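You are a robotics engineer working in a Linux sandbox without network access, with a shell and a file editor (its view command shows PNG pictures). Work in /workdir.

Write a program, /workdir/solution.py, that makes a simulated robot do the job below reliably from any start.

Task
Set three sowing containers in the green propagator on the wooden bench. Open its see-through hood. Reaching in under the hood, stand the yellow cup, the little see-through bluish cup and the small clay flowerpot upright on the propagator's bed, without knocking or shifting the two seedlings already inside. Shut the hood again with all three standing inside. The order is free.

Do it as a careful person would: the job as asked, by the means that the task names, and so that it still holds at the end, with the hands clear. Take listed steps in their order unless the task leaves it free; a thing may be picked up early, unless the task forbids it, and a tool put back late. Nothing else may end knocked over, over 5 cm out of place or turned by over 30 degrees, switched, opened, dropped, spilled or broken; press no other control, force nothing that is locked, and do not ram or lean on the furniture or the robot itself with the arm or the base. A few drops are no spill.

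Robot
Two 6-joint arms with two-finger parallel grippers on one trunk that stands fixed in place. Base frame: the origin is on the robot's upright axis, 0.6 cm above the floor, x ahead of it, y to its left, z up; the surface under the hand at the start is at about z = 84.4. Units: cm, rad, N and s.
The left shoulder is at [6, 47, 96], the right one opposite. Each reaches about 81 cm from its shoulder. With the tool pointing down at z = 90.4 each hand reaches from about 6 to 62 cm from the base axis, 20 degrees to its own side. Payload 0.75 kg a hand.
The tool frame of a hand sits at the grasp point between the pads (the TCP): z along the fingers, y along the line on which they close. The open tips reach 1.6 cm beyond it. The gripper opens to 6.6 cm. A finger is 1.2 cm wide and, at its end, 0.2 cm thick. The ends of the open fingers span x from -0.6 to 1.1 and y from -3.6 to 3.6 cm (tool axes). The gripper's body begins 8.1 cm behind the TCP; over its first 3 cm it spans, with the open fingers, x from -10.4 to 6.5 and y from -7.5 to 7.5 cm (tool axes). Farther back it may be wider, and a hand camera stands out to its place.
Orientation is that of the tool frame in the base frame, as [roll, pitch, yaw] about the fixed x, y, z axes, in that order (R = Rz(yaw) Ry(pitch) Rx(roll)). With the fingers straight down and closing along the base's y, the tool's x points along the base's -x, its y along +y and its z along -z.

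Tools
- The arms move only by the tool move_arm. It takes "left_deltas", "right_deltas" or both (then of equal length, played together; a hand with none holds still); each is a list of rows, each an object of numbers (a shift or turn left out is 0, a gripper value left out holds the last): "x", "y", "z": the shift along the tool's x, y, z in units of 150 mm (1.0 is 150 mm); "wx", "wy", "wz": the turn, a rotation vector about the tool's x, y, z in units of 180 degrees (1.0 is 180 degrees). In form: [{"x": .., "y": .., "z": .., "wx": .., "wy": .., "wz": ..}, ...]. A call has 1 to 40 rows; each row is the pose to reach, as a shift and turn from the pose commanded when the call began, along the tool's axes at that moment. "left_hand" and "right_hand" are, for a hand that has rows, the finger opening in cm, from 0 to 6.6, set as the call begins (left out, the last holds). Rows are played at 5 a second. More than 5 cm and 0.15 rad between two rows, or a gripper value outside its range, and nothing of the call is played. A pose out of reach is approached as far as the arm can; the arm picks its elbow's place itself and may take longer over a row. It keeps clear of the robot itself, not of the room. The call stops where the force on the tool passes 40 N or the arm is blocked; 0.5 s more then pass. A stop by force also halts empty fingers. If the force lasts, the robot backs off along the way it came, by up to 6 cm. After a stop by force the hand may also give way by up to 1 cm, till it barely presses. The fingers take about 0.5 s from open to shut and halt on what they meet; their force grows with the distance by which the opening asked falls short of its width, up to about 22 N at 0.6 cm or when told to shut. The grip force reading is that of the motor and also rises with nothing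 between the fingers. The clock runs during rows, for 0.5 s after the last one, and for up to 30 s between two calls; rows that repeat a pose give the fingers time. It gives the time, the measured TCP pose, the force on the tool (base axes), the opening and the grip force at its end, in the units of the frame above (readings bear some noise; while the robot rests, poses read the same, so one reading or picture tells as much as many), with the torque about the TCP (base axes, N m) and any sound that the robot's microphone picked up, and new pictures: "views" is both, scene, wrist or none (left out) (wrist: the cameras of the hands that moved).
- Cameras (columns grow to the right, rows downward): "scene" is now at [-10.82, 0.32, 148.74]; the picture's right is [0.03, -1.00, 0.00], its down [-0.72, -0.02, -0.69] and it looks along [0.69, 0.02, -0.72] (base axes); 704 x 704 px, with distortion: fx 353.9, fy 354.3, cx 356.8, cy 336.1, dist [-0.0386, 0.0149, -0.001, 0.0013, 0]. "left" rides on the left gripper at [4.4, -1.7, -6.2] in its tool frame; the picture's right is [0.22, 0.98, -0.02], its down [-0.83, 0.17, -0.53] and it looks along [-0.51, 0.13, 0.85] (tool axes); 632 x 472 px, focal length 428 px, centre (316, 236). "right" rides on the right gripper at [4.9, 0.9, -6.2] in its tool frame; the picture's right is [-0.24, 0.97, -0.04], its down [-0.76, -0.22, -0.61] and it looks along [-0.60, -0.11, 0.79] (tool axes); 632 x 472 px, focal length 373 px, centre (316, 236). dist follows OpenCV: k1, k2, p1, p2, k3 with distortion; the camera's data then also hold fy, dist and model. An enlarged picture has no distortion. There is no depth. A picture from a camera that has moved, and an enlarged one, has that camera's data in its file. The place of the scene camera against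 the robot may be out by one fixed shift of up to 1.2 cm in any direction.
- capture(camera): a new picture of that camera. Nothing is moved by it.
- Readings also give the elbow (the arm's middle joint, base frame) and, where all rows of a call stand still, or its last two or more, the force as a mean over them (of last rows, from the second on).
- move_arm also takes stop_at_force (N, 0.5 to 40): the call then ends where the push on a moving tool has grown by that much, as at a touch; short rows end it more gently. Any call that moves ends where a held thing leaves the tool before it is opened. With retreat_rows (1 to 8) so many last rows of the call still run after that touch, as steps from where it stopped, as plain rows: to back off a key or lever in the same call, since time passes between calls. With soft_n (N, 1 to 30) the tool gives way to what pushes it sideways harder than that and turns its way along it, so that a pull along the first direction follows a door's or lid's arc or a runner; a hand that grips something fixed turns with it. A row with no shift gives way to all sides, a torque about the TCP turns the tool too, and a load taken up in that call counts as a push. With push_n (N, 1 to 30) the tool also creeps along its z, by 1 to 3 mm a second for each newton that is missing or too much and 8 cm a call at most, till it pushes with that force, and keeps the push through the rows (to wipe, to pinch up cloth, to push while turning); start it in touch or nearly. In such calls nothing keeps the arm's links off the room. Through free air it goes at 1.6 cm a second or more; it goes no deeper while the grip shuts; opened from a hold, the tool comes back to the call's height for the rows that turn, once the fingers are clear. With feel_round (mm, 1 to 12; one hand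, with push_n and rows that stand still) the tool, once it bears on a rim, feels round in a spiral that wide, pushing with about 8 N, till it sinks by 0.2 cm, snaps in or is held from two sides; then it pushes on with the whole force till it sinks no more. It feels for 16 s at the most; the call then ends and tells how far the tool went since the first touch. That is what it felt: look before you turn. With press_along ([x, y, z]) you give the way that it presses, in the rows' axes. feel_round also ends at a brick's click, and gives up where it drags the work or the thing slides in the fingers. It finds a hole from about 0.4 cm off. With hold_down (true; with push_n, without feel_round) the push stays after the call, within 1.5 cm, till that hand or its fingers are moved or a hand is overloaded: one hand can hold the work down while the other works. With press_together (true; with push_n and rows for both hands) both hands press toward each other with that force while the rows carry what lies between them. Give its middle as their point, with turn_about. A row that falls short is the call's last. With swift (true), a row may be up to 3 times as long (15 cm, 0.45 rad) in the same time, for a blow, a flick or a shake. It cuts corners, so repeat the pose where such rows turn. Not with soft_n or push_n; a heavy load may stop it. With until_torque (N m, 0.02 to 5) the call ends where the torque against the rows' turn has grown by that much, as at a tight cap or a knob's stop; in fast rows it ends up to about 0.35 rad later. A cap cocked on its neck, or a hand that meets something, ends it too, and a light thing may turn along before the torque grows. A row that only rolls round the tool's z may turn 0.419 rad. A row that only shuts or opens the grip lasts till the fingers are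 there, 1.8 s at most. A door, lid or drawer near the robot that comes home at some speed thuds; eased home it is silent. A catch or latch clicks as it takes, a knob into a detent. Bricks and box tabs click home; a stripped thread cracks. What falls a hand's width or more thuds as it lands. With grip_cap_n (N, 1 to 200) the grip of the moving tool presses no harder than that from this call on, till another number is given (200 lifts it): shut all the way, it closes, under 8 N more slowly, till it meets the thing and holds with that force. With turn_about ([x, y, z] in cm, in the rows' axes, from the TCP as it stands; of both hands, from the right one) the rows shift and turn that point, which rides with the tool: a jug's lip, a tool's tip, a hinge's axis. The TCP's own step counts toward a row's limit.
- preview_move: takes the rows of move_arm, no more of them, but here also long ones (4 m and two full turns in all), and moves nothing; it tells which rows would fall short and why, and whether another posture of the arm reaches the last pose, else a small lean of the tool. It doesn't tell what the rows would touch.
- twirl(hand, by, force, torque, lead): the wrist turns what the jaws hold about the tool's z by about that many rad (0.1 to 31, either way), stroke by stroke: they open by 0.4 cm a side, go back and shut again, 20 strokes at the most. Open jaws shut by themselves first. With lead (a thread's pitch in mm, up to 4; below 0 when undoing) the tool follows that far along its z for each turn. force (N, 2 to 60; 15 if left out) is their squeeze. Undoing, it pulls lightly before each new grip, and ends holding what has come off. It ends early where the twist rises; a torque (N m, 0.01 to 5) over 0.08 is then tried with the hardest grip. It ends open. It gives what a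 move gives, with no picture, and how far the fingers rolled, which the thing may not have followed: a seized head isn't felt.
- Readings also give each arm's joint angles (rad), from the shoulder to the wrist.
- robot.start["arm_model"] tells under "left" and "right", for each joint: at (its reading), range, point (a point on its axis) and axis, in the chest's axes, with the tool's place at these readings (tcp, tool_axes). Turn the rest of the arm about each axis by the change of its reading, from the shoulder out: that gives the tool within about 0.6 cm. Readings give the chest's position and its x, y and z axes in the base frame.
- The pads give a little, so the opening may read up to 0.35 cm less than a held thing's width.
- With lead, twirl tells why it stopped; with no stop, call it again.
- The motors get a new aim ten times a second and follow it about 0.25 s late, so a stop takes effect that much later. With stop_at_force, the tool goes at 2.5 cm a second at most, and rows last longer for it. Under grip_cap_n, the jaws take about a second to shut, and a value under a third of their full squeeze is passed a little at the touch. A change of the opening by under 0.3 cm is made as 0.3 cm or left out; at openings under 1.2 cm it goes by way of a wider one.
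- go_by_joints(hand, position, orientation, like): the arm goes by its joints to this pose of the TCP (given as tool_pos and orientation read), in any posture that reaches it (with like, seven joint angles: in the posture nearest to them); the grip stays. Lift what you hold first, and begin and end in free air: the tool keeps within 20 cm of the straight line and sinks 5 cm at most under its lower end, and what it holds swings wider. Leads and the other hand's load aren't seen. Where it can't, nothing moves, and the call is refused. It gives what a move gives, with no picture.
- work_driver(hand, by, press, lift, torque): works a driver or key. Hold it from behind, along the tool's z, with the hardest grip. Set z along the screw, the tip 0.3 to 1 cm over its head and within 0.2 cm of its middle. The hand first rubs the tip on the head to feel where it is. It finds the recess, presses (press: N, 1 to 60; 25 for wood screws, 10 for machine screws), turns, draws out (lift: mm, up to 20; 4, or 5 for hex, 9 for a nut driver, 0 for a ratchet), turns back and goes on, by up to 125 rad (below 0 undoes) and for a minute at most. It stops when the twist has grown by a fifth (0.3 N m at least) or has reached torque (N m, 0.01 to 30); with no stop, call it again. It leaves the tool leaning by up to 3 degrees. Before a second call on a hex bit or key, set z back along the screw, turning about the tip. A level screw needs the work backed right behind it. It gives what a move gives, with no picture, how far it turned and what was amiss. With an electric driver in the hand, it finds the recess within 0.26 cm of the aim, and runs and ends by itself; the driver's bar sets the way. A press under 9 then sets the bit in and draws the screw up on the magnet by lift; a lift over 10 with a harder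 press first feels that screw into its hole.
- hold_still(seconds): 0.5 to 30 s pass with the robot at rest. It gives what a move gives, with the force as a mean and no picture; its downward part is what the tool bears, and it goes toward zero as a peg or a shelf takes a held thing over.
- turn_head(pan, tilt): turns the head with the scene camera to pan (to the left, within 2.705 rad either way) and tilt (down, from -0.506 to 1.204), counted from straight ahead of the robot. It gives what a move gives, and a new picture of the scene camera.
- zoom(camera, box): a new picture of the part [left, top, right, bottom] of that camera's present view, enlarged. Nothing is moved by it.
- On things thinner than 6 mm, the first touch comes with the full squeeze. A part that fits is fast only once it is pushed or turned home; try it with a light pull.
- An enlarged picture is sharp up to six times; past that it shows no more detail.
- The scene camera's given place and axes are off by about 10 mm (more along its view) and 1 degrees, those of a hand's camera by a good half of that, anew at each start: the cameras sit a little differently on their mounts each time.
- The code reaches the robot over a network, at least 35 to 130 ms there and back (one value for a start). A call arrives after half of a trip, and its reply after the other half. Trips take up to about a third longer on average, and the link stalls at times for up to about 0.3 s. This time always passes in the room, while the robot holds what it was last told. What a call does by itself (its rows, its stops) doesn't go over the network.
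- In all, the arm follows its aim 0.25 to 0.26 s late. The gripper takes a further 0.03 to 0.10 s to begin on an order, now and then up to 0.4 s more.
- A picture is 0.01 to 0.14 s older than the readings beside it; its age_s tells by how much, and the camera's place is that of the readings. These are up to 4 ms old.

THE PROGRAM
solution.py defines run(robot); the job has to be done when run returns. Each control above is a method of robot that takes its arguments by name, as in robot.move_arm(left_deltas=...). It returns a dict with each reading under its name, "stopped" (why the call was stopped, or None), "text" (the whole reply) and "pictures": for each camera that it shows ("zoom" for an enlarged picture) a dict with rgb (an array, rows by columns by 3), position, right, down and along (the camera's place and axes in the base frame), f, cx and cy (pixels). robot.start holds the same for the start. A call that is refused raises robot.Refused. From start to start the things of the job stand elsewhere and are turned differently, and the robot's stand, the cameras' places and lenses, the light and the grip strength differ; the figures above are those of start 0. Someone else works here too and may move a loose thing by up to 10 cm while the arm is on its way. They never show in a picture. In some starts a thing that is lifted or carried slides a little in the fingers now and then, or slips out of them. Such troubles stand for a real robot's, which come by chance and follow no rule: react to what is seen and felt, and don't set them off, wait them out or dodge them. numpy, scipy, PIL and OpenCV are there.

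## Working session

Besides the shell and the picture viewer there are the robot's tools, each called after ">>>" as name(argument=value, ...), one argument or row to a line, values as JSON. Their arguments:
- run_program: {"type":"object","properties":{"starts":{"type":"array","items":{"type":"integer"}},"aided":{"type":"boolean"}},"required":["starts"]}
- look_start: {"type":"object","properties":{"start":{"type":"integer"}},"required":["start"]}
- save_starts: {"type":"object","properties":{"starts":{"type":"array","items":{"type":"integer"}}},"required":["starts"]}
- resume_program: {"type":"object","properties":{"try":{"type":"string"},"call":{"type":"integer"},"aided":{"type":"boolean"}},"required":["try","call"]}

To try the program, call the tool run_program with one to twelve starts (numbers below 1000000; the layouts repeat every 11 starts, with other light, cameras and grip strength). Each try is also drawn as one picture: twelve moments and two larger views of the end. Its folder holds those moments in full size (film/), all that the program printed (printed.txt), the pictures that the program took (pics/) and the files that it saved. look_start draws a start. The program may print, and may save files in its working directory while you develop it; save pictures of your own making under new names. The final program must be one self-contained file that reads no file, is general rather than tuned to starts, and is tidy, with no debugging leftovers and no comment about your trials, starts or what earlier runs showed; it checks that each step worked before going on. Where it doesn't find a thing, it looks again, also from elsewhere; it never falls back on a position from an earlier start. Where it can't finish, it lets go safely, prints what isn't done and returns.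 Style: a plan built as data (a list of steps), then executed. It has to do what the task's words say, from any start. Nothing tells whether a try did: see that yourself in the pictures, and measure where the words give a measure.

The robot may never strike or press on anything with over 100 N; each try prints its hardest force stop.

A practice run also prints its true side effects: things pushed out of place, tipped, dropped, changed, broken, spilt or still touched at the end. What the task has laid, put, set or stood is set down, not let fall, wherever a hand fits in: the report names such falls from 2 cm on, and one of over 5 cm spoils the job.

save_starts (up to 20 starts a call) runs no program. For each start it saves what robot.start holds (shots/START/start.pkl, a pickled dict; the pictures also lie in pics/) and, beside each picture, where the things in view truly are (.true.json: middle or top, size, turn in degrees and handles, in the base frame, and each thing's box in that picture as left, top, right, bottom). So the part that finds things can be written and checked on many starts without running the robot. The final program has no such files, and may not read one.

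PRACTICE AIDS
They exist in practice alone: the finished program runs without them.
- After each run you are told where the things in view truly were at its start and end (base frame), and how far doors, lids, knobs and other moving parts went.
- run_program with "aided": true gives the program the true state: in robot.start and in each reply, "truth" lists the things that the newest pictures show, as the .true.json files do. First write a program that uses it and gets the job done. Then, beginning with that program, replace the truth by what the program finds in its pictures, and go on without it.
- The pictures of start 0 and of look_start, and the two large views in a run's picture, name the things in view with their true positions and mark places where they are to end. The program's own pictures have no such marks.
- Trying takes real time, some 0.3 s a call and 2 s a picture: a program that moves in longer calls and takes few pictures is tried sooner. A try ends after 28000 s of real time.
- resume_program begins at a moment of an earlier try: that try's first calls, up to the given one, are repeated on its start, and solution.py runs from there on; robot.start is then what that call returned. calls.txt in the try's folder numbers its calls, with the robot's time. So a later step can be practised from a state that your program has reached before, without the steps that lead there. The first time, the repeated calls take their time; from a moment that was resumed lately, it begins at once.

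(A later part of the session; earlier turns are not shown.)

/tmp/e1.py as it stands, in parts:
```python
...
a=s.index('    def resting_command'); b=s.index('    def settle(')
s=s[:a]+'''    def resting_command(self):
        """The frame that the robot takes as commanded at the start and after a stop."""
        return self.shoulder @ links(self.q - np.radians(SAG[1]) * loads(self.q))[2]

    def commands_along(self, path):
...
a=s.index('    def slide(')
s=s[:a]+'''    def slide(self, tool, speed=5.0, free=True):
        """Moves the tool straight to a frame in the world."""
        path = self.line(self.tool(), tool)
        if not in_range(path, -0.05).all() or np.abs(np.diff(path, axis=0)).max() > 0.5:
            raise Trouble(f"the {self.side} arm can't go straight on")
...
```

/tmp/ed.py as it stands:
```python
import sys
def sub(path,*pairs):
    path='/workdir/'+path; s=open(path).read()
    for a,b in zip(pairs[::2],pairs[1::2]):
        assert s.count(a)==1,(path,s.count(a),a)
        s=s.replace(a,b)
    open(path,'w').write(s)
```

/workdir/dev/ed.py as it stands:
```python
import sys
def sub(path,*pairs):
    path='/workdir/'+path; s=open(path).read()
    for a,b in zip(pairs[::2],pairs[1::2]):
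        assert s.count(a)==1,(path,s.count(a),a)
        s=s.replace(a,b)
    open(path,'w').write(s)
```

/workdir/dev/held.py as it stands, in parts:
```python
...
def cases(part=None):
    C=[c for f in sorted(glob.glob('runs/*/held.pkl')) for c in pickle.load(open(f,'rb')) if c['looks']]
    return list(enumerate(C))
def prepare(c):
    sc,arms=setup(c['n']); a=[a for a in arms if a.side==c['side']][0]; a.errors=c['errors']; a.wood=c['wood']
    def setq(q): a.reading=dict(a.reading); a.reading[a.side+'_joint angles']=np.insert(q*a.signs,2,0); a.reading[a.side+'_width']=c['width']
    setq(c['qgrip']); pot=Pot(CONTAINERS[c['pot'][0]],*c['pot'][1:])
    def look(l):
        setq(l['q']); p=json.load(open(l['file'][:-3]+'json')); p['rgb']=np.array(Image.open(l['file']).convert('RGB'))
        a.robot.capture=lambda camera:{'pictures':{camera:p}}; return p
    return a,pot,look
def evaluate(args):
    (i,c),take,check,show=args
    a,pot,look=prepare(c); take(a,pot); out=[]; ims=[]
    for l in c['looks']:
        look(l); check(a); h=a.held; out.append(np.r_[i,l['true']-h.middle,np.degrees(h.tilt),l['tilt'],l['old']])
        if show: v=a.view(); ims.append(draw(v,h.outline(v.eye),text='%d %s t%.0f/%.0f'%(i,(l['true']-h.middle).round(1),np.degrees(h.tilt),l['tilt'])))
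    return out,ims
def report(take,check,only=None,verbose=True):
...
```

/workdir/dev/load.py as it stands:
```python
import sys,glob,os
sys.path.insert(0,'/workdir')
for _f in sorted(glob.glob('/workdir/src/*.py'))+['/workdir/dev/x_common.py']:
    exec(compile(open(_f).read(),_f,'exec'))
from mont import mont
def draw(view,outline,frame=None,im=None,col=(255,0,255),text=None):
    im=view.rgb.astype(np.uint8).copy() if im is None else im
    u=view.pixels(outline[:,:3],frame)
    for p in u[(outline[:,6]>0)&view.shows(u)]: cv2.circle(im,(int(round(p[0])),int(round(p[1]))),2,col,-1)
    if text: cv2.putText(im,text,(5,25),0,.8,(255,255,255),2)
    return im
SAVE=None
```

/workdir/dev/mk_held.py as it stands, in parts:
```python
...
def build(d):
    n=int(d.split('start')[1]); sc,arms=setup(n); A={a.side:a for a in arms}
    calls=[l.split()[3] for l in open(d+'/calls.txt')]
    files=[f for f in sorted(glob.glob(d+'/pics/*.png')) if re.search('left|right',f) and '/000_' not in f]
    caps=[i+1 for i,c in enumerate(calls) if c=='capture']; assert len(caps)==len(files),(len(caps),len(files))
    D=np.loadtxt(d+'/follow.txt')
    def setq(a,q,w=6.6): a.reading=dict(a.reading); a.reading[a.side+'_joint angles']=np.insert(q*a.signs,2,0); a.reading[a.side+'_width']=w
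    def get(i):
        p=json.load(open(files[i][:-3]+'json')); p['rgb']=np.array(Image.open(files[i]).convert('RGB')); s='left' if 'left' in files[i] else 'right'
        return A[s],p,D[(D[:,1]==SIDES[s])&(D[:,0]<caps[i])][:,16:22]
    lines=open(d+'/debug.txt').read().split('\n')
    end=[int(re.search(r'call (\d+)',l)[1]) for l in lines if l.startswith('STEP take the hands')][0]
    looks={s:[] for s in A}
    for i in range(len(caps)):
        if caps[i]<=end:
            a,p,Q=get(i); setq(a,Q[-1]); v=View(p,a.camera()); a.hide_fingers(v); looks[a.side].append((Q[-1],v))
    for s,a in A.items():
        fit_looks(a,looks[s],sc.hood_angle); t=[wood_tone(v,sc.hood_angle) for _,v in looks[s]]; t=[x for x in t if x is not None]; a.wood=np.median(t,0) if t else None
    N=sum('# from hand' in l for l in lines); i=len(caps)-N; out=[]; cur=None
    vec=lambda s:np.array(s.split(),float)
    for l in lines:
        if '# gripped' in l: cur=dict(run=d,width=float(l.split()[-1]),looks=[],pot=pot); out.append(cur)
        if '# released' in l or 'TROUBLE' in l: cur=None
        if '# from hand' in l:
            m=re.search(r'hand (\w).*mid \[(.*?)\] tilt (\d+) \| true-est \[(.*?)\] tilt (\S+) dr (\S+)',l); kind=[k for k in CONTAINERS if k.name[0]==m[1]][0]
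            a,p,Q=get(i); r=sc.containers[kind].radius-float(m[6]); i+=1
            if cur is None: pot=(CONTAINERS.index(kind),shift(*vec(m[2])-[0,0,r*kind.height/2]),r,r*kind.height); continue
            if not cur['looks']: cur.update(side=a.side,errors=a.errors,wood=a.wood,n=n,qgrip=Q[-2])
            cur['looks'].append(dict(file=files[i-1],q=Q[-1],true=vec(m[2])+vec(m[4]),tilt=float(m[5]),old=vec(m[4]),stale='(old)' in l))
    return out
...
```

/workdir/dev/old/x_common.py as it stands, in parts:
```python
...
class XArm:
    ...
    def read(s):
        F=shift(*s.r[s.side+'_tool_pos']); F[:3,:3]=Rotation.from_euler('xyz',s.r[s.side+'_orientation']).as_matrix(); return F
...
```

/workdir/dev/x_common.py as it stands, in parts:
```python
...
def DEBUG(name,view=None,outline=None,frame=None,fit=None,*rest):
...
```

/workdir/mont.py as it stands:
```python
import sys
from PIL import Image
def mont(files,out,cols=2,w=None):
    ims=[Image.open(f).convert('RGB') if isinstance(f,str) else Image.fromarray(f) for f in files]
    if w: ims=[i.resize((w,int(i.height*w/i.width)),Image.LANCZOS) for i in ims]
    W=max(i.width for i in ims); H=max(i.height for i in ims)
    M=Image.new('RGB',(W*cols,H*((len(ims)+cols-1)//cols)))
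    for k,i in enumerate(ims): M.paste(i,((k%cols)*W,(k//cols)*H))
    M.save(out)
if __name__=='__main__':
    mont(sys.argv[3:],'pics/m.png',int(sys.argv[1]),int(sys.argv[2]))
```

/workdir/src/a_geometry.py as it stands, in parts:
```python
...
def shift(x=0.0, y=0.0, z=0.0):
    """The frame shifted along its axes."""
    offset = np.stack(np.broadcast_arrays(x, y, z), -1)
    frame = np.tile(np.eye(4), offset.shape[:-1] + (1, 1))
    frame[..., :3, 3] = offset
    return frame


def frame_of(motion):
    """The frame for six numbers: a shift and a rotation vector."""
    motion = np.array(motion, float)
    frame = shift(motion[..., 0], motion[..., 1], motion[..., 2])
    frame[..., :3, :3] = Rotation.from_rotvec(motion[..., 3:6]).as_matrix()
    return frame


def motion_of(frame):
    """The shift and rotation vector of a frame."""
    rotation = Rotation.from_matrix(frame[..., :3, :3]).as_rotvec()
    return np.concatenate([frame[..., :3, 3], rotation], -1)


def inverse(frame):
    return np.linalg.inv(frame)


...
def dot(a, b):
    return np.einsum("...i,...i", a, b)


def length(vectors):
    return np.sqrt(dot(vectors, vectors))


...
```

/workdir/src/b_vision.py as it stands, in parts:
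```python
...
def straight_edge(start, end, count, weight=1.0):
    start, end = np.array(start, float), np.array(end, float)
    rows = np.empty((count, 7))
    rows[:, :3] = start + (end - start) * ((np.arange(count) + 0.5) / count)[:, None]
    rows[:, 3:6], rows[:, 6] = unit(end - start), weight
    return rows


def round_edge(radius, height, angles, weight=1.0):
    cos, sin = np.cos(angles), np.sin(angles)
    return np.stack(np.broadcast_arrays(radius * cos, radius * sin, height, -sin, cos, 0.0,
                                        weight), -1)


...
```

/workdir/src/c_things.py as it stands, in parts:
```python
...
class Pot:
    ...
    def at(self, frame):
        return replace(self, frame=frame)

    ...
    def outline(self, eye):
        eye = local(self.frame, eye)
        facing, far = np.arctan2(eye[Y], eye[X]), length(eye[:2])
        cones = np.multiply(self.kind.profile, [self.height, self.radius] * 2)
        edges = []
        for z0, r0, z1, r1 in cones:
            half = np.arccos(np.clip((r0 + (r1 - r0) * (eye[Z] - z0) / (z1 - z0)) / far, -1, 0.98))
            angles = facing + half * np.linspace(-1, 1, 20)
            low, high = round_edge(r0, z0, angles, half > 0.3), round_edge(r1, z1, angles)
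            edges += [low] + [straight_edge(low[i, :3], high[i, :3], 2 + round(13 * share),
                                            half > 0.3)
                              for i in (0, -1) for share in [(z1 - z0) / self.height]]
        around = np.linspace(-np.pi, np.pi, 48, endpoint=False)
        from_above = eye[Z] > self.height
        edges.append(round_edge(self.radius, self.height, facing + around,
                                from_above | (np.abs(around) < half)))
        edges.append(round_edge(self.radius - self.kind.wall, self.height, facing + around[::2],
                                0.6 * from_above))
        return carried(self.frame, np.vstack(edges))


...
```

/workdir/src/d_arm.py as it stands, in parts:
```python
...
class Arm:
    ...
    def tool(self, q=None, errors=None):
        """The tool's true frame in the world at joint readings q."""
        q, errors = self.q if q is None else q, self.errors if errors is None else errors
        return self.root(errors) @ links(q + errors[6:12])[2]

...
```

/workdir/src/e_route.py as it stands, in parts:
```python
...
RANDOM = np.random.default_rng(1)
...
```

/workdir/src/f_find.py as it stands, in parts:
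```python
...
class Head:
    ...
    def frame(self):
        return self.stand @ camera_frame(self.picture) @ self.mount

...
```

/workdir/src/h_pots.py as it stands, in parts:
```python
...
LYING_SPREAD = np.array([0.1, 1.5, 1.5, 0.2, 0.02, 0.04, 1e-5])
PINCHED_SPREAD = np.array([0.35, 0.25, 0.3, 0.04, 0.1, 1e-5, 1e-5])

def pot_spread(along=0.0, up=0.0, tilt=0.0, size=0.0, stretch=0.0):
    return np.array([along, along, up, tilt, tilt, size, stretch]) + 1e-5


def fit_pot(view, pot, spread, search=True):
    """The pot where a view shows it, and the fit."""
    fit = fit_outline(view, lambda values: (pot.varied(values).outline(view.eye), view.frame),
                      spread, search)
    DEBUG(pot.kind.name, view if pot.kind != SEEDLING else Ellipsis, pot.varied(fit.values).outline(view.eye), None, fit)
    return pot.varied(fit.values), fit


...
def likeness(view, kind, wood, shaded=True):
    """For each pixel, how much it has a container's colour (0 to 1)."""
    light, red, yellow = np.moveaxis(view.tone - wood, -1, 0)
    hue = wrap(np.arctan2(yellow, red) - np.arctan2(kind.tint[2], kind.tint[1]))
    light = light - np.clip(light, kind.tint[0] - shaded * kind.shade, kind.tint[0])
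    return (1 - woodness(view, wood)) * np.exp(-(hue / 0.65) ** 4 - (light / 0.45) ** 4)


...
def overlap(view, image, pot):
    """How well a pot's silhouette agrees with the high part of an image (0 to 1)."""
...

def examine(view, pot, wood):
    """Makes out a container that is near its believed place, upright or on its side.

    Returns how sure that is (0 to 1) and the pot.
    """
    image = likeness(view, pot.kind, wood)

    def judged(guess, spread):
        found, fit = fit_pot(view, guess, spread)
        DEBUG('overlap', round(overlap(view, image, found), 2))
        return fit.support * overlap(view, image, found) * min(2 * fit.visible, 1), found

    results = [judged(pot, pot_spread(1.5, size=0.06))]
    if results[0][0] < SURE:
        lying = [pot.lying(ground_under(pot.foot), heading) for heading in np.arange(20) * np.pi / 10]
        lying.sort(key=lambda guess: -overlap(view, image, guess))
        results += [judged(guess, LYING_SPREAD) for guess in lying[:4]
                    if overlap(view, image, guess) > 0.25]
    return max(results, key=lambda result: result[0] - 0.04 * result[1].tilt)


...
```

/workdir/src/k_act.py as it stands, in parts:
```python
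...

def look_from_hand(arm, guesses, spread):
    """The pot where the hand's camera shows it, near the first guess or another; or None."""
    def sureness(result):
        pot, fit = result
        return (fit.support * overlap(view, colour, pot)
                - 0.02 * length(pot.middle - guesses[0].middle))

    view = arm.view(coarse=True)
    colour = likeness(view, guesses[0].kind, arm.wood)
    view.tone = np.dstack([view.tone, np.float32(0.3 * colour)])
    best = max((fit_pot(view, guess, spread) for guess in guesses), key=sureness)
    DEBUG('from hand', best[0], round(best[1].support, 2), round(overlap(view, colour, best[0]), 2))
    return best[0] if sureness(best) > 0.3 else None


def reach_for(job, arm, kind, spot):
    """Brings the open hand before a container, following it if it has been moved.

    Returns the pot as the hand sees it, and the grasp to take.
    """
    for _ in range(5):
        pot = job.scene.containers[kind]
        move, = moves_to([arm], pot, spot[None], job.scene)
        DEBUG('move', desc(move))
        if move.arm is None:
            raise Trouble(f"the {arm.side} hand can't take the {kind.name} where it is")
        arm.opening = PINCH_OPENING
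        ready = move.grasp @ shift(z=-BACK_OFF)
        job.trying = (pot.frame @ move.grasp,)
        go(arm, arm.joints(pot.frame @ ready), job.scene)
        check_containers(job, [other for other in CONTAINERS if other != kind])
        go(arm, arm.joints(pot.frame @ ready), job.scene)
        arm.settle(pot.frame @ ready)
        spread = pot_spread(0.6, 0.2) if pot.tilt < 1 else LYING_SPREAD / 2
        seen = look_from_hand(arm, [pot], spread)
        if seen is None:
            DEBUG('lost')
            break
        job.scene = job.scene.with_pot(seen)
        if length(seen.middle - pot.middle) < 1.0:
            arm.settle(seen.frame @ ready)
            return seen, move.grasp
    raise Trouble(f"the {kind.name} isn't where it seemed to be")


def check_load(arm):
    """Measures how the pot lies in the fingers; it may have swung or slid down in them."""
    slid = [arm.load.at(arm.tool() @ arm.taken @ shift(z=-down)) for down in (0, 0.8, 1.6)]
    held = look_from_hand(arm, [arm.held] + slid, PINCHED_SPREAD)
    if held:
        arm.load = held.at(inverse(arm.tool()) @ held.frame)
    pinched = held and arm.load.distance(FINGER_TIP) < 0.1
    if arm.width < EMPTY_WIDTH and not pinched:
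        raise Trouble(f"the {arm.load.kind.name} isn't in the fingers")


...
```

```bash
cd /workdir; python3 dev/rep.py runs/021_start24 | grep -v DROP | cut -c1-520; awk '/STEP pick up the clay/{n++} n==4' runs/021_start24/debug.txt | grep -E "#[0-9]+ clay|STEP" | cut -c1-100 | sed -n '1,30p'
```

```text
== runs/021_start24
 Ey0.85[-.1 .3 -.1]t0 Eb0.74[.2 .2 -.1]t0 Ec0.77[.1 .3 0]t0
   r 3.8 [ -5.8 -14.4] L33f1 | b[-.2 .1 -.3] t0/0 .86 .9 v.86 | G[-.1 -.1 -.2] t1 w0.46 | b[-.2 .1 -.2] t1/1 .85 .84 v.44
 <TROUBLE Couldn't carry it to the bed: dropped on purpose.> Ey0.87[-.2 .6 -.1]t0 Eb0.79[.3 .1 0]t0 Ec0.78[0 .4 0]t0
   r 2.5 [ -6.6 -15.6] L33f1 | b[-.1 .1 -.2] t0/0 .84 .94 v.84 | G[-.1 -.1 -.1] t1 w0.48 | b[0 .1 -.3] t0/1 .86 .97 v.28 | b[-.1 .1 -.3] t0/1 .86 .87 v.28 | b[-.1 0 -.3] t1/1 .88 .71 v.28 | R[0 .2 0] | b[-.1 .1 -.3] t0/0 .87 .7 v.86
   r 7.4 [-4.2 -7.2] L49f0 | y[-.1 -.7 .1] t0/0 .8 .95 v.35
   r 7.4 [-4.2 -7.2] L49f0 | y[-.1 -.5 .2] t0/0 .79 .96 v.50 !0.3 | G[0 -.3 .4] t4 w0.41 | y[.2 -.6 .8] t4/4 .76 .88 v.32
 <TROUBLE Couldn't carry it to the bed: dropped on purpose.> Ey0.83[-.1 .5 0]t85 Ec0.78[0 .3 0]t0
   r 8.5 [-4.2 -7.2] L49f0 | y[-.4 -.3 0] t85/85 .8 .97 v.37 !0.3 | G[-.2 -.1 .2] t83 w0.39 | y[-.2 -.1 .3] t81/83 .85 .84 v.34 | y[-.3 0 .2] t40/40 .87 .98 v.21 | y[-.2 -.2 .1] t11/11 .81 .97 v.33 | y[.1 -.1 .2] t37/37 .9 .97 v.33 | y[-.1 -.2 .1] t4/3 .86 .98 v.34 | R[-.3 -.1 -.1] | y[.7 -.4 0] t0/0 .82 .92 v.41
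   r 0.9 [-14. -29.] L33f1 | c[-.4 -.1 -.3] t0/0 .92 .97 v.33 !0.6 | G[-.2 .5 -.2] t3 w0.97 | c[-.2 -.3 -.2] t1/3 .92 .98 v.30 | c[-.1 -.2 -.1] t1/3 .96 .98 v.29 | c[-.1 -.2 -.2] t0/3 .93 .95 v.41 | R[0 .1 0] | c[-.1 -.2 .3] t0/0 .71 .92 v.41
   l 5.2 [-5. 13.2] L41f1 | c[-.2 0 -.4] t0/0 .77 .89 v.76 | G[-.1 0 -.4] t2 w0.83 | c[-.3 -.2 -.5] t5/6 .92 .9 v.40
 <TROUBLE Couldn't carry it to the bed: dropped on purpose.> Ec0.8[0 .3 0]t80
   r 2.0 [-14. -29.] L41f0 | c[-.3 .1 -.2] t81/81 .72 .86 v.70 !1.0 | G[-.7 .9 -.1] t82 w0.55 | c[-.2 .1 -.2] t81/82 .64 .92 v.37 | c[-.1 .2 -.1] t56/56 .64 .98 v.25 | c[-.1 .3 0] t29/29 .66 .98 v.29 | c[-.3 .4 0] t1/1 .73 .97 v.27 | R[-.2 .3 0] | c[-.2 .3 .1] t0/0 .77 .95 v.66
   l 4.7 [-5. 13.2] L41f1 | c[-.5 .7 .4] t0/0 .58 .82 v.79 | G[-.5 .7 .4] t1 w1.31 | c[1.5 .6 -1.1] t3/28 .53 .64 v.31 | c[1.6 .9 -1.1] t2/27 .56 .62 v.28 | c[1.6 2.1 -1.2] t5/27 .54 .6 v.29 | c[1.4 2.6 -1.1] t4/31 .59 .62 v.28 | c[.3 2.5 -.9] t4/32 .58 .63 v.29 <unsettled [-0.2  -0.37 -0.19] [-0.97 -0.05  2.16  0.74  1.23  1.21] [-4.8, 2.3, 24.9]> !0.3 | R[1.0 2.6 .9]
  !! call 310 move_arm small clay flowerpot moved [-3.98 15.81  9.3 ] -> [-2.11 17.34  8.4 ] 0 tools [-7.37 17.09 10.65] [-40.04 -98.64  22.95]
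 | c[2.8 4.1 0] t0/0 .14 .32 v.63 <TROUBLE Couldn't stand it there: the clay flowerpot doesn't stand where it was set down.> Ec0.8[.6 -.4 0]t0
   l 5.9 [-4.2 13.2] L49f1 | c[.1 -.3 0] t0/0 .84 .89 v.69 | G[0 -.3 .2] t4 w0.78 | c[-.2 -.2 .3] t9/12 .88 .87 v.24 | c[-.2 -.2 .3] t6/8 .88 .89 v.24 !0.4 | R[-.2 -.1 0] | c[.1 -.2 -.1] t0/0 .78 .91 v.84 By0.81 Bb0.63 Bc0.78 <END 853.4 1911>
STEP pick up the clay flowerpot | call 279 t 675.6 real 1561
  #179 clay flowerpot 0.58 0.79 [ 0.28 -0.36 -0.43  0.    0.   -0.   -0.  ]
  #180 clay flowerpot 0.53 0.18 [-0.2  -0.47  0.27 -0.01 -0.04  0.    0.  ]
  #181 clay flowerpot 0.53 0.18 [-0.2  -0.47  0.27 -0.01 -0.04  0.    0.  ]
  #182 clay flowerpot 0.41 0.26 [0.28 0.01 0.02 0.01 0.03 0.   0.  ]
  #183 clay flowerpot 0.38 0.31 [ 0.44 -0.05  0.09  0.03 -0.13  0.    0.  ]
STEP carry it to the bed | call 293 t 713.1 real 1647
  #184 clay flowerpot 0.56 0.18 [ 0.08 -0.07  0.06 -0.01  0.03  0.    0.  ]
  #185 clay flowerpot 0.50 0.21 [ 0.01  0.2  -0.04 -0.01  0.    0.   -0.  ]
  #186 clay flowerpot 0.49 0.26 [ 0.3   0.03 -0.17  0.03 -0.02 -0.   -0.  ]
  #187 clay flowerpot 0.48 0.28 [ 0.43 -0.08  0.19  0.   -0.09  0.    0.  ]
  #188 clay flowerpot 0.54 0.18 [-0.33 -0.25  0.05 -0.01  0.07 -0.    0.  ]
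  #189 clay flowerpot 0.53 0.17 [-0.64 -0.59  0.28 -0.   -0.01 -0.    0.  ]
  #190 clay flowerpot 0.36 0.26 [ 0.31  0.03 -0.11  0.03 -0.01 -0.   -0.  ]
  #191 clay flowerpot 0.37 0.29 [ 0.51 -0.08  0.14  0.01 -0.07  0.    0.  ]
  #192 clay flowerpot 0.59 0.17 [ 0.06 -0.05  0.08 -0.01  0.05  0.    0.  ]
  #193 clay flowerpot 0.52 0.17 [-0.61 -0.64  0.31 -0.   -0.01 -0.    0.  ]
  #194 clay flowerpot 0.29 0.25 [ 0.29  0.12 -0.03  0.01  0.    0.   -0.  ]
  #195 clay flowerpot 0.29 0.28 [ 0.5  -0.01  0.12  0.01 -0.09  0.    0.  ]
  #196 clay flowerpot 0.58 0.18 [ 0.21 -0.08  0.18 -0.01  0.02  0.    0.  ]
  #197 clay flowerpot 0.40 0.18 [-0.58 -0.52  0.21  0.   -0.03 -0.    0.  ]
  #198 clay flowerpot 0.28 0.26 [ 0.27  0.17 -0.1   0.02 -0.03 -0.   -0.  ]
  #199 clay flowerpot 0.29 0.29 [ 0.49  0.02  0.09  0.01 -0.11  0.    0.  ]
STEP stand it there | call 301 t 732.3 real 1700
  #200 clay flowerpot 0.14 0.63 [ 0.11 -0.03 -0.01 -0.   -0.   -0.   -0.  ]
STEP take the hands clear | call 311 t 745.9 real 1730
STEP take the hands clear | call 313 t 758.0 real 1746
STEP look at the hood | call 313 t 758.0 real 1746
STEP find the yellow cup | call 315 t 759.0 real 1750
STEP find the bluish cup | call 316 t 759.0 real 1752
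```

```bash
cd /workdir; python3 mont.py 4 316 runs/021_start24/d179* runs/021_start24/d180* runs/021_start24/d192* runs/021_start24/d200*
```

```text
(no output)
```

View /workdir/pics/m.png

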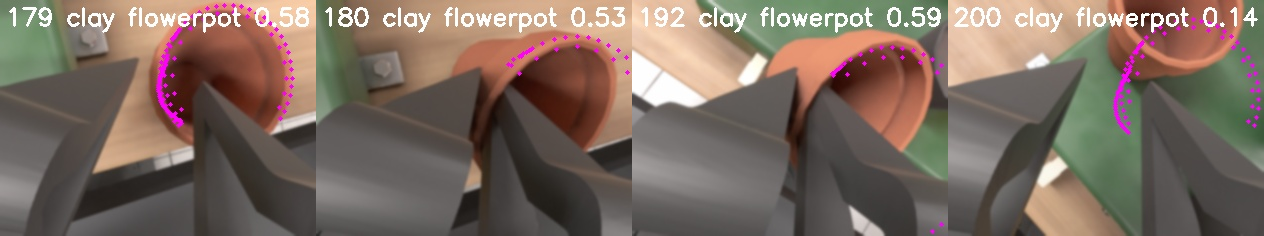

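```bash
cd /workdir; python3 - <<'E'
import sys; sys.path.insert(0,'/workdir/dev')
from ed import sub
sub('dev/mk_held.py',"r,r*kind.height); continue","r,r*kind.height); ready.append(dict(side=a.side,errors=a.errors,wood=a.wood,n=n,qgrip=Q[-1],width=3.,pot=pot,looks=[dict(file=files[i-1],q=Q[-1],true=vec(m[2])+vec(m[4]),old=vec(m[4]))])) if int(m[3])<30 and length(vec(m[4]))<2 else 0; continue",
"out=[]; cur=None","out=[]; cur=None; ready=[]","    return out","    pickle.dump(ready,open(d+'/ready.pkl','wb'))\n    return [c for c in out if c['looks'] and c['looks'][0]['tilt']<60]")
E
export OMP_NUM_THREADS=1; (python3 dev/mk_held.py runs/019_start1[245] runs/019_start2* runs/021_start24 & python3 dev/mk_held.py runs/020_*; wait) 2>&1 | tail -1
cat > dev/ready.py <<'E'
from held import *
import load as L
C=[c for f in sorted(glob.glob('runs/*/ready.pkl')) for c in pickle.load(open(f,'rb'))]
def f(i):
    c=C[i]; a,pot,look=prepare(c); l=c['looks'][0]; look(l); rng=np.random.default_rng(i); o=[]; S=[]
    L.DEBUG=lambda n,*r:S.append(r[1]*r[2]) if n=='from hand' else 0
    for k in range(4):
        g=pot.at(shift(*(l['true']-pot.middle)+rng.normal(0,.45,3)*[1,1,0])@pot.frame); p=LOOK(a,g)
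        o.append(l['true']-p.middle if p else np.full(3,9.))
    o=np.array(o); m=np.median(o,0)
    return np.r_[i,c['n'],c['pot'][0],length(o-m).max(),m,min(S),max(S),l['old']]
LOOK=lambda a,g:L.look_at_pot(a,g) if hasattr(L,'look_at_pot') else look_from_hand(a,[g],pot_spread(.6,.2))
from multiprocessing import Pool
with Pool(2) as P: R=np.array(P.map(f,range(len(C)),1))
print(len(R),'scatter',np.percentile(R[:,3],[50,90,100]),'err',np.percentile(length(R[:,4:6]),[50,90,100]),'old',np.percentile(length(R[:,9:11]),[50,90,100]),'sure',np.percentile(R[:,7],[0,5,50]))
print(R[(R[:,3]>.4)|(R[:,7]<.5)|(length(R[:,4:6])>.7)&(R[:,1]!=16)])
E
python3 dev/ready.py
```

```text
runs/021_start24 [1, 3, 1, 3, 1, 5, 2]
93 scatter [0.01 0.03 0.73] err [0.25 0.52 0.9 ] old [0.22 0.52 0.98] sure [0.48 0.57 0.74]
[[ 0.   12.    1.    0.51 -0.39 -0.2   0.23  0.62  0.67 -0.01  0.11  0.08]
 [44.   11.    1.    0.59  0.08  0.08 -0.41  0.58  0.72  0.08  0.06 -0.42]
 [61.   17.    2.    0.44 -0.09  0.02  0.14  0.54  0.74  0.18 -0.11 -0.19]
 [83.   24.    0.    0.15 -0.22 -0.78  0.07  0.71  0.73 -0.11 -0.66  0.15]
 [85.   24.    0.    0.15  0.63 -0.49  0.02  0.7   0.75  0.68 -0.43  0.04]
 [90.   24.    2.    0.73 -0.39  0.27  0.05  0.48  0.61 -0.45  0.71  0.41]]
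```

```bash
cd /workdir; python3 - <<'E'
import sys; sys.path.insert(0,'/workdir/dev')
from ed import sub
sub('src/c_things.py','''            low, high = round_edge(r0, z0, angles, half > 0.3), round_edge(r1, z1, angles)
            edges += [low] + [straight_edge(low[i, :3], high[i, :3], 2 + round(13 * share),
                                            half > 0.3)
                              for i in (0, -1) for share in [(z1 - z0) / self.height]]
''','''            weight, count = np.clip((half - 0.6) / 0.6, 0, 1), 2 + round(13 * (z1 - z0) / self.height)
            low, high = round_edge(r0, z0, angles, weight), round_edge(r1, z1, angles)
            edges += [low] + [straight_edge(low[i, :3], high[i, :3], count, weight) for i in (0, -1)]
''')
E
export OMP_NUM_THREADS=1; python3 dev/ready.py; python3 dev/held.py
```

```text
93 scatter [0.01 0.02 0.57] err [0.25 0.52 0.89] old [0.22 0.52 0.98] sure [0.51 0.57 0.75]
[[ 0.   12.    1.    0.51 -0.38 -0.2   0.23  0.61  0.68 -0.01  0.11  0.08]
 [28.   21.    1.    0.57 -0.32  0.12 -0.12  0.6   0.63  0.11 -0.15 -0.21]
 [83.   24.    0.    0.19 -0.22 -0.77  0.07  0.72  0.73 -0.11 -0.66  0.15]
 [85.   24.    0.    0.08  0.63 -0.49  0.02  0.73  0.75  0.68 -0.43  0.04]]
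new p50/90/100 xy [0.22 0.62 1.63] z [0.23 0.5  1.43] tilt [ 0.84  3.14 30.12] | old [0.24 0.82 2.98] [0.24 0.61 2.25]
42:[-0.5 -0.   1.4]1/3 44:[ 1.5  0.6 -1.1]2/28 44:[ 1.3  0.2 -0.8]5/27 44:[ 1.1  1.1 -0.8]4/27 44:[ 1.   1.3 -0.5]1/31 44:[ 0.5  1.1 -0.2]2/32
```

```bash
cd /workdir; export OMP_NUM_THREADS=1; python3 dev/held.py "[42,44]"; python3 - <<'E'
import sys; sys.path.insert(0,'/workdir/dev')
from held import *
import load as L
def f(ic):
    S=[]; L.DEBUG=lambda n,*r:S.append(r[1]*r[2]) if n=='from hand' else 0
    evaluate((ic,take0,check_load,None)); return '%d:%.2f'%(ic[0],min(S))
from multiprocessing import Pool
with Pool(2) as P: print(' '.join(P.map(f,cases(),1)))
E
```

```text
new p50/90/100 xy [1.26 1.61 1.63] z [0.66 1.17 1.43] tilt [22.6  30.1  30.12] | old [1.73 2.78 2.98] [1.01 1.14 1.16]
42:[-0.5 -0.   1.4]1/3 44:[ 1.5  0.6 -1.1]2/28 44:[ 1.3  0.2 -0.8]5/27 44:[ 1.1  1.1 -0.8]4/27 44:[ 1.   1.3 -0.5]1/31 44:[ 0.5  1.1 -0.2]2/32
0:0.34 1:0.87 2:0.65 3:0.85 4:0.56 5:0.88 6:0.61 7:0.73 8:0.46 9:0.55 10:0.45 11:0.76 12:0.86 13:0.75 14:0.41 15:0.84 16:0.79 17:0.41 18:0.68 19:0.81 20:0.60 21:0.74 22:0.75 23:0.51 24:0.65 25:0.55 26:0.75 27:0.49 28:0.71 29:0.74 30:0.94 31:0.86 32:0.77 33:0.71 34:0.57 35:0.89 36:0.53 37:0.78 38:0.77 39:0.69 40:0.61 41:0.81 42:0.59 43:0.81 44:0.29 45:0.72
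```

View /workdir/pics/m.png

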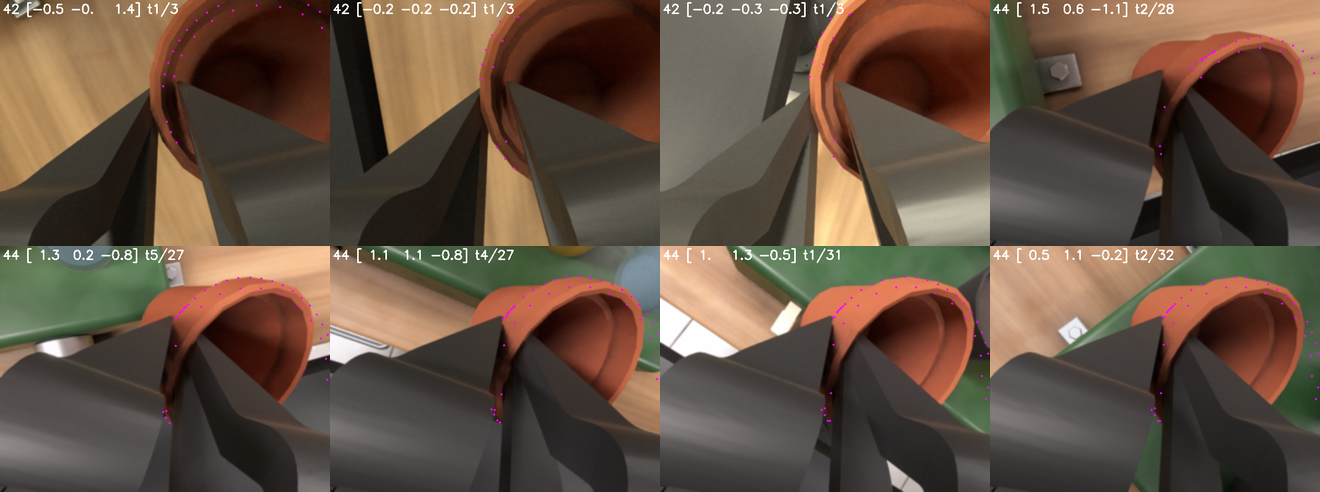

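```bash
cd /workdir; python3 - <<'E'
import sys; sys.path.insert(0,'/workdir/dev')
from ed import sub
s=open('/workdir/src/k_act.py').read()
a=s.index('def look_from_hand'); b=s.index('def reach_for')
s=s[:a]+'''def look_from_hand(arm, guesses, spread, play):
    """The pot where the hand's camera shows it, near the first guess or another; or None.

    Its silhouette is sought too, with this much play (shift and turn) in the tool's frame.
    """
    def sureness(result):
        pot, fit = result
        return (fit.support * overlap(view, colour, pot)
                - 0.03 * length(pot.middle - guesses[0].middle))

    view = arm.view(coarse=True)
    colour = likeness(view, guesses[0].kind, arm.wood)
    view.tone = np.dstack([view.tone, np.float32(0.3 * colour)])
    guesses = guesses + best_silhouettes(view, colour, guesses[0], arm.tool(), play)
    best = max((fit_pot(view, guess, spread) for guess in guesses), key=sureness)
    DEBUG('from hand', best[0], round(best[1].support, 2), round(overlap(view, colour, best[0]), 2))
    return best[0] if sureness(best) > 0.28 else None


'''+s[b:]
open('/workdir/src/k_act.py','w').write(s)
sub('src/h_pots.py','''def examine(''','''def best_silhouettes(view, image, pot, pivot, play):
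    """Two pots, moved by about this much in a pivot's frame, that best cover an image's high part."""
    def moved(u):
        return pot.at(pivot @ frame_of(u * play) @ inverse(pivot) @ pot.frame)

    def search():
        best = np.zeros((1, 6))
        for scatter in (1.0, 0.7, 0.5, 0.3, 0.2):
            trials = np.vstack([best, RANDOM.normal(RANDOM.choice(best, 50), scatter)])
            scores = [overlap(view, image, moved(u)) - 0.003 * dot(u, u) for u in trials]
            best = trials[np.argsort(scores)[-5:]]
        return moved(best[-1])

    return [search(), search()]


def examine(''')
sub('src/k_act.py','[arm.held] + slid, PINCHED_SPREAD)','[arm.held] + slid, PINCHED_SPREAD, PINCHED_PLAY)')
sub('src/h_pots.py','PINCHED_SPREAD = np','PINCHED_PLAY = np.array([0.6, 0.3, 0.6, 0.2, 0.2, 0.2])\nPINCHED_SPREAD = np')
E
export OMP_NUM_THREADS=1; time python3 dev/held.py
```

```text
new p50/90/100 xy [0.23 0.62 1.15] z [0.18 0.47 0.78] tilt [ 0.85  3.03 17.56] | old [0.24 0.82 2.98] [0.24 0.61 2.25]
5:[-0.4 -0.1 -0.5]12/4 5:[-0.4 -0.3 -0.5]15/4 17:[ 0.9 -0.8  0.1]20/2 17:[ 1.1 -0.   0.3]19/5 17:[0.9 0.6 0.3]14/7 18:[-0.1  0.  -0.3]13/7 37:[ 0.2  0.3 -0.1]3/9
real	1m31.235s
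user	2m55.643s
sys	0m0.819s
```

```bash
cd /workdir; python3 - <<'E'
import sys; sys.path.insert(0,'/workdir/dev')
from ed import sub
sub('src/k_act.py','''        return (fit.support * overlap(view, colour, pot)
                - 0.03 * length(pot.middle - guesses[0].middle))
''','''        change = motion_of(inverse(guesses[0].frame) @ pot.frame)
        return fit.support * overlap(view, colour, pot) - length(change * np.repeat([0.03, 0.4], 3))
''','[arm.held] + slid, PINCHED','slid + [arm.held], PINCHED')
E
export OMP_NUM_THREADS=1; time python3 dev/held.py;  python3 dev/held.py "[5,17,44]"
```

```text
new p50/90/100 xy [0.26 0.64 2.51] z [0.24 0.48 0.97] tilt [ 0.76  2.9  27.33] | old [0.24 0.82 2.98] [0.24 0.61 2.25]
17:[ 0.8 -0.2  0.4]15/2 17:[ 0.6 -0.1  0.3]12/5 35:[ 0.4 -0.1  0.3]2/7 44:[ 1.1  2.2 -1. ]4/31
new p50/90/100 xy [0.21 2.08 2.51] z [0.33 0.81 0.97] tilt [ 1.83 27.09 27.33] | old [1.13 2.72 2.98] [1.07 1.38 2.25]
17:[ 0.6 -0.2  0.6]12/2 44:[ 1.1  2.2 -1. ]4/31 44:[ 0.2  2.  -0.8]5/32
real	1m16.414s
user	2m27.973s
sys	0m0.752s
```

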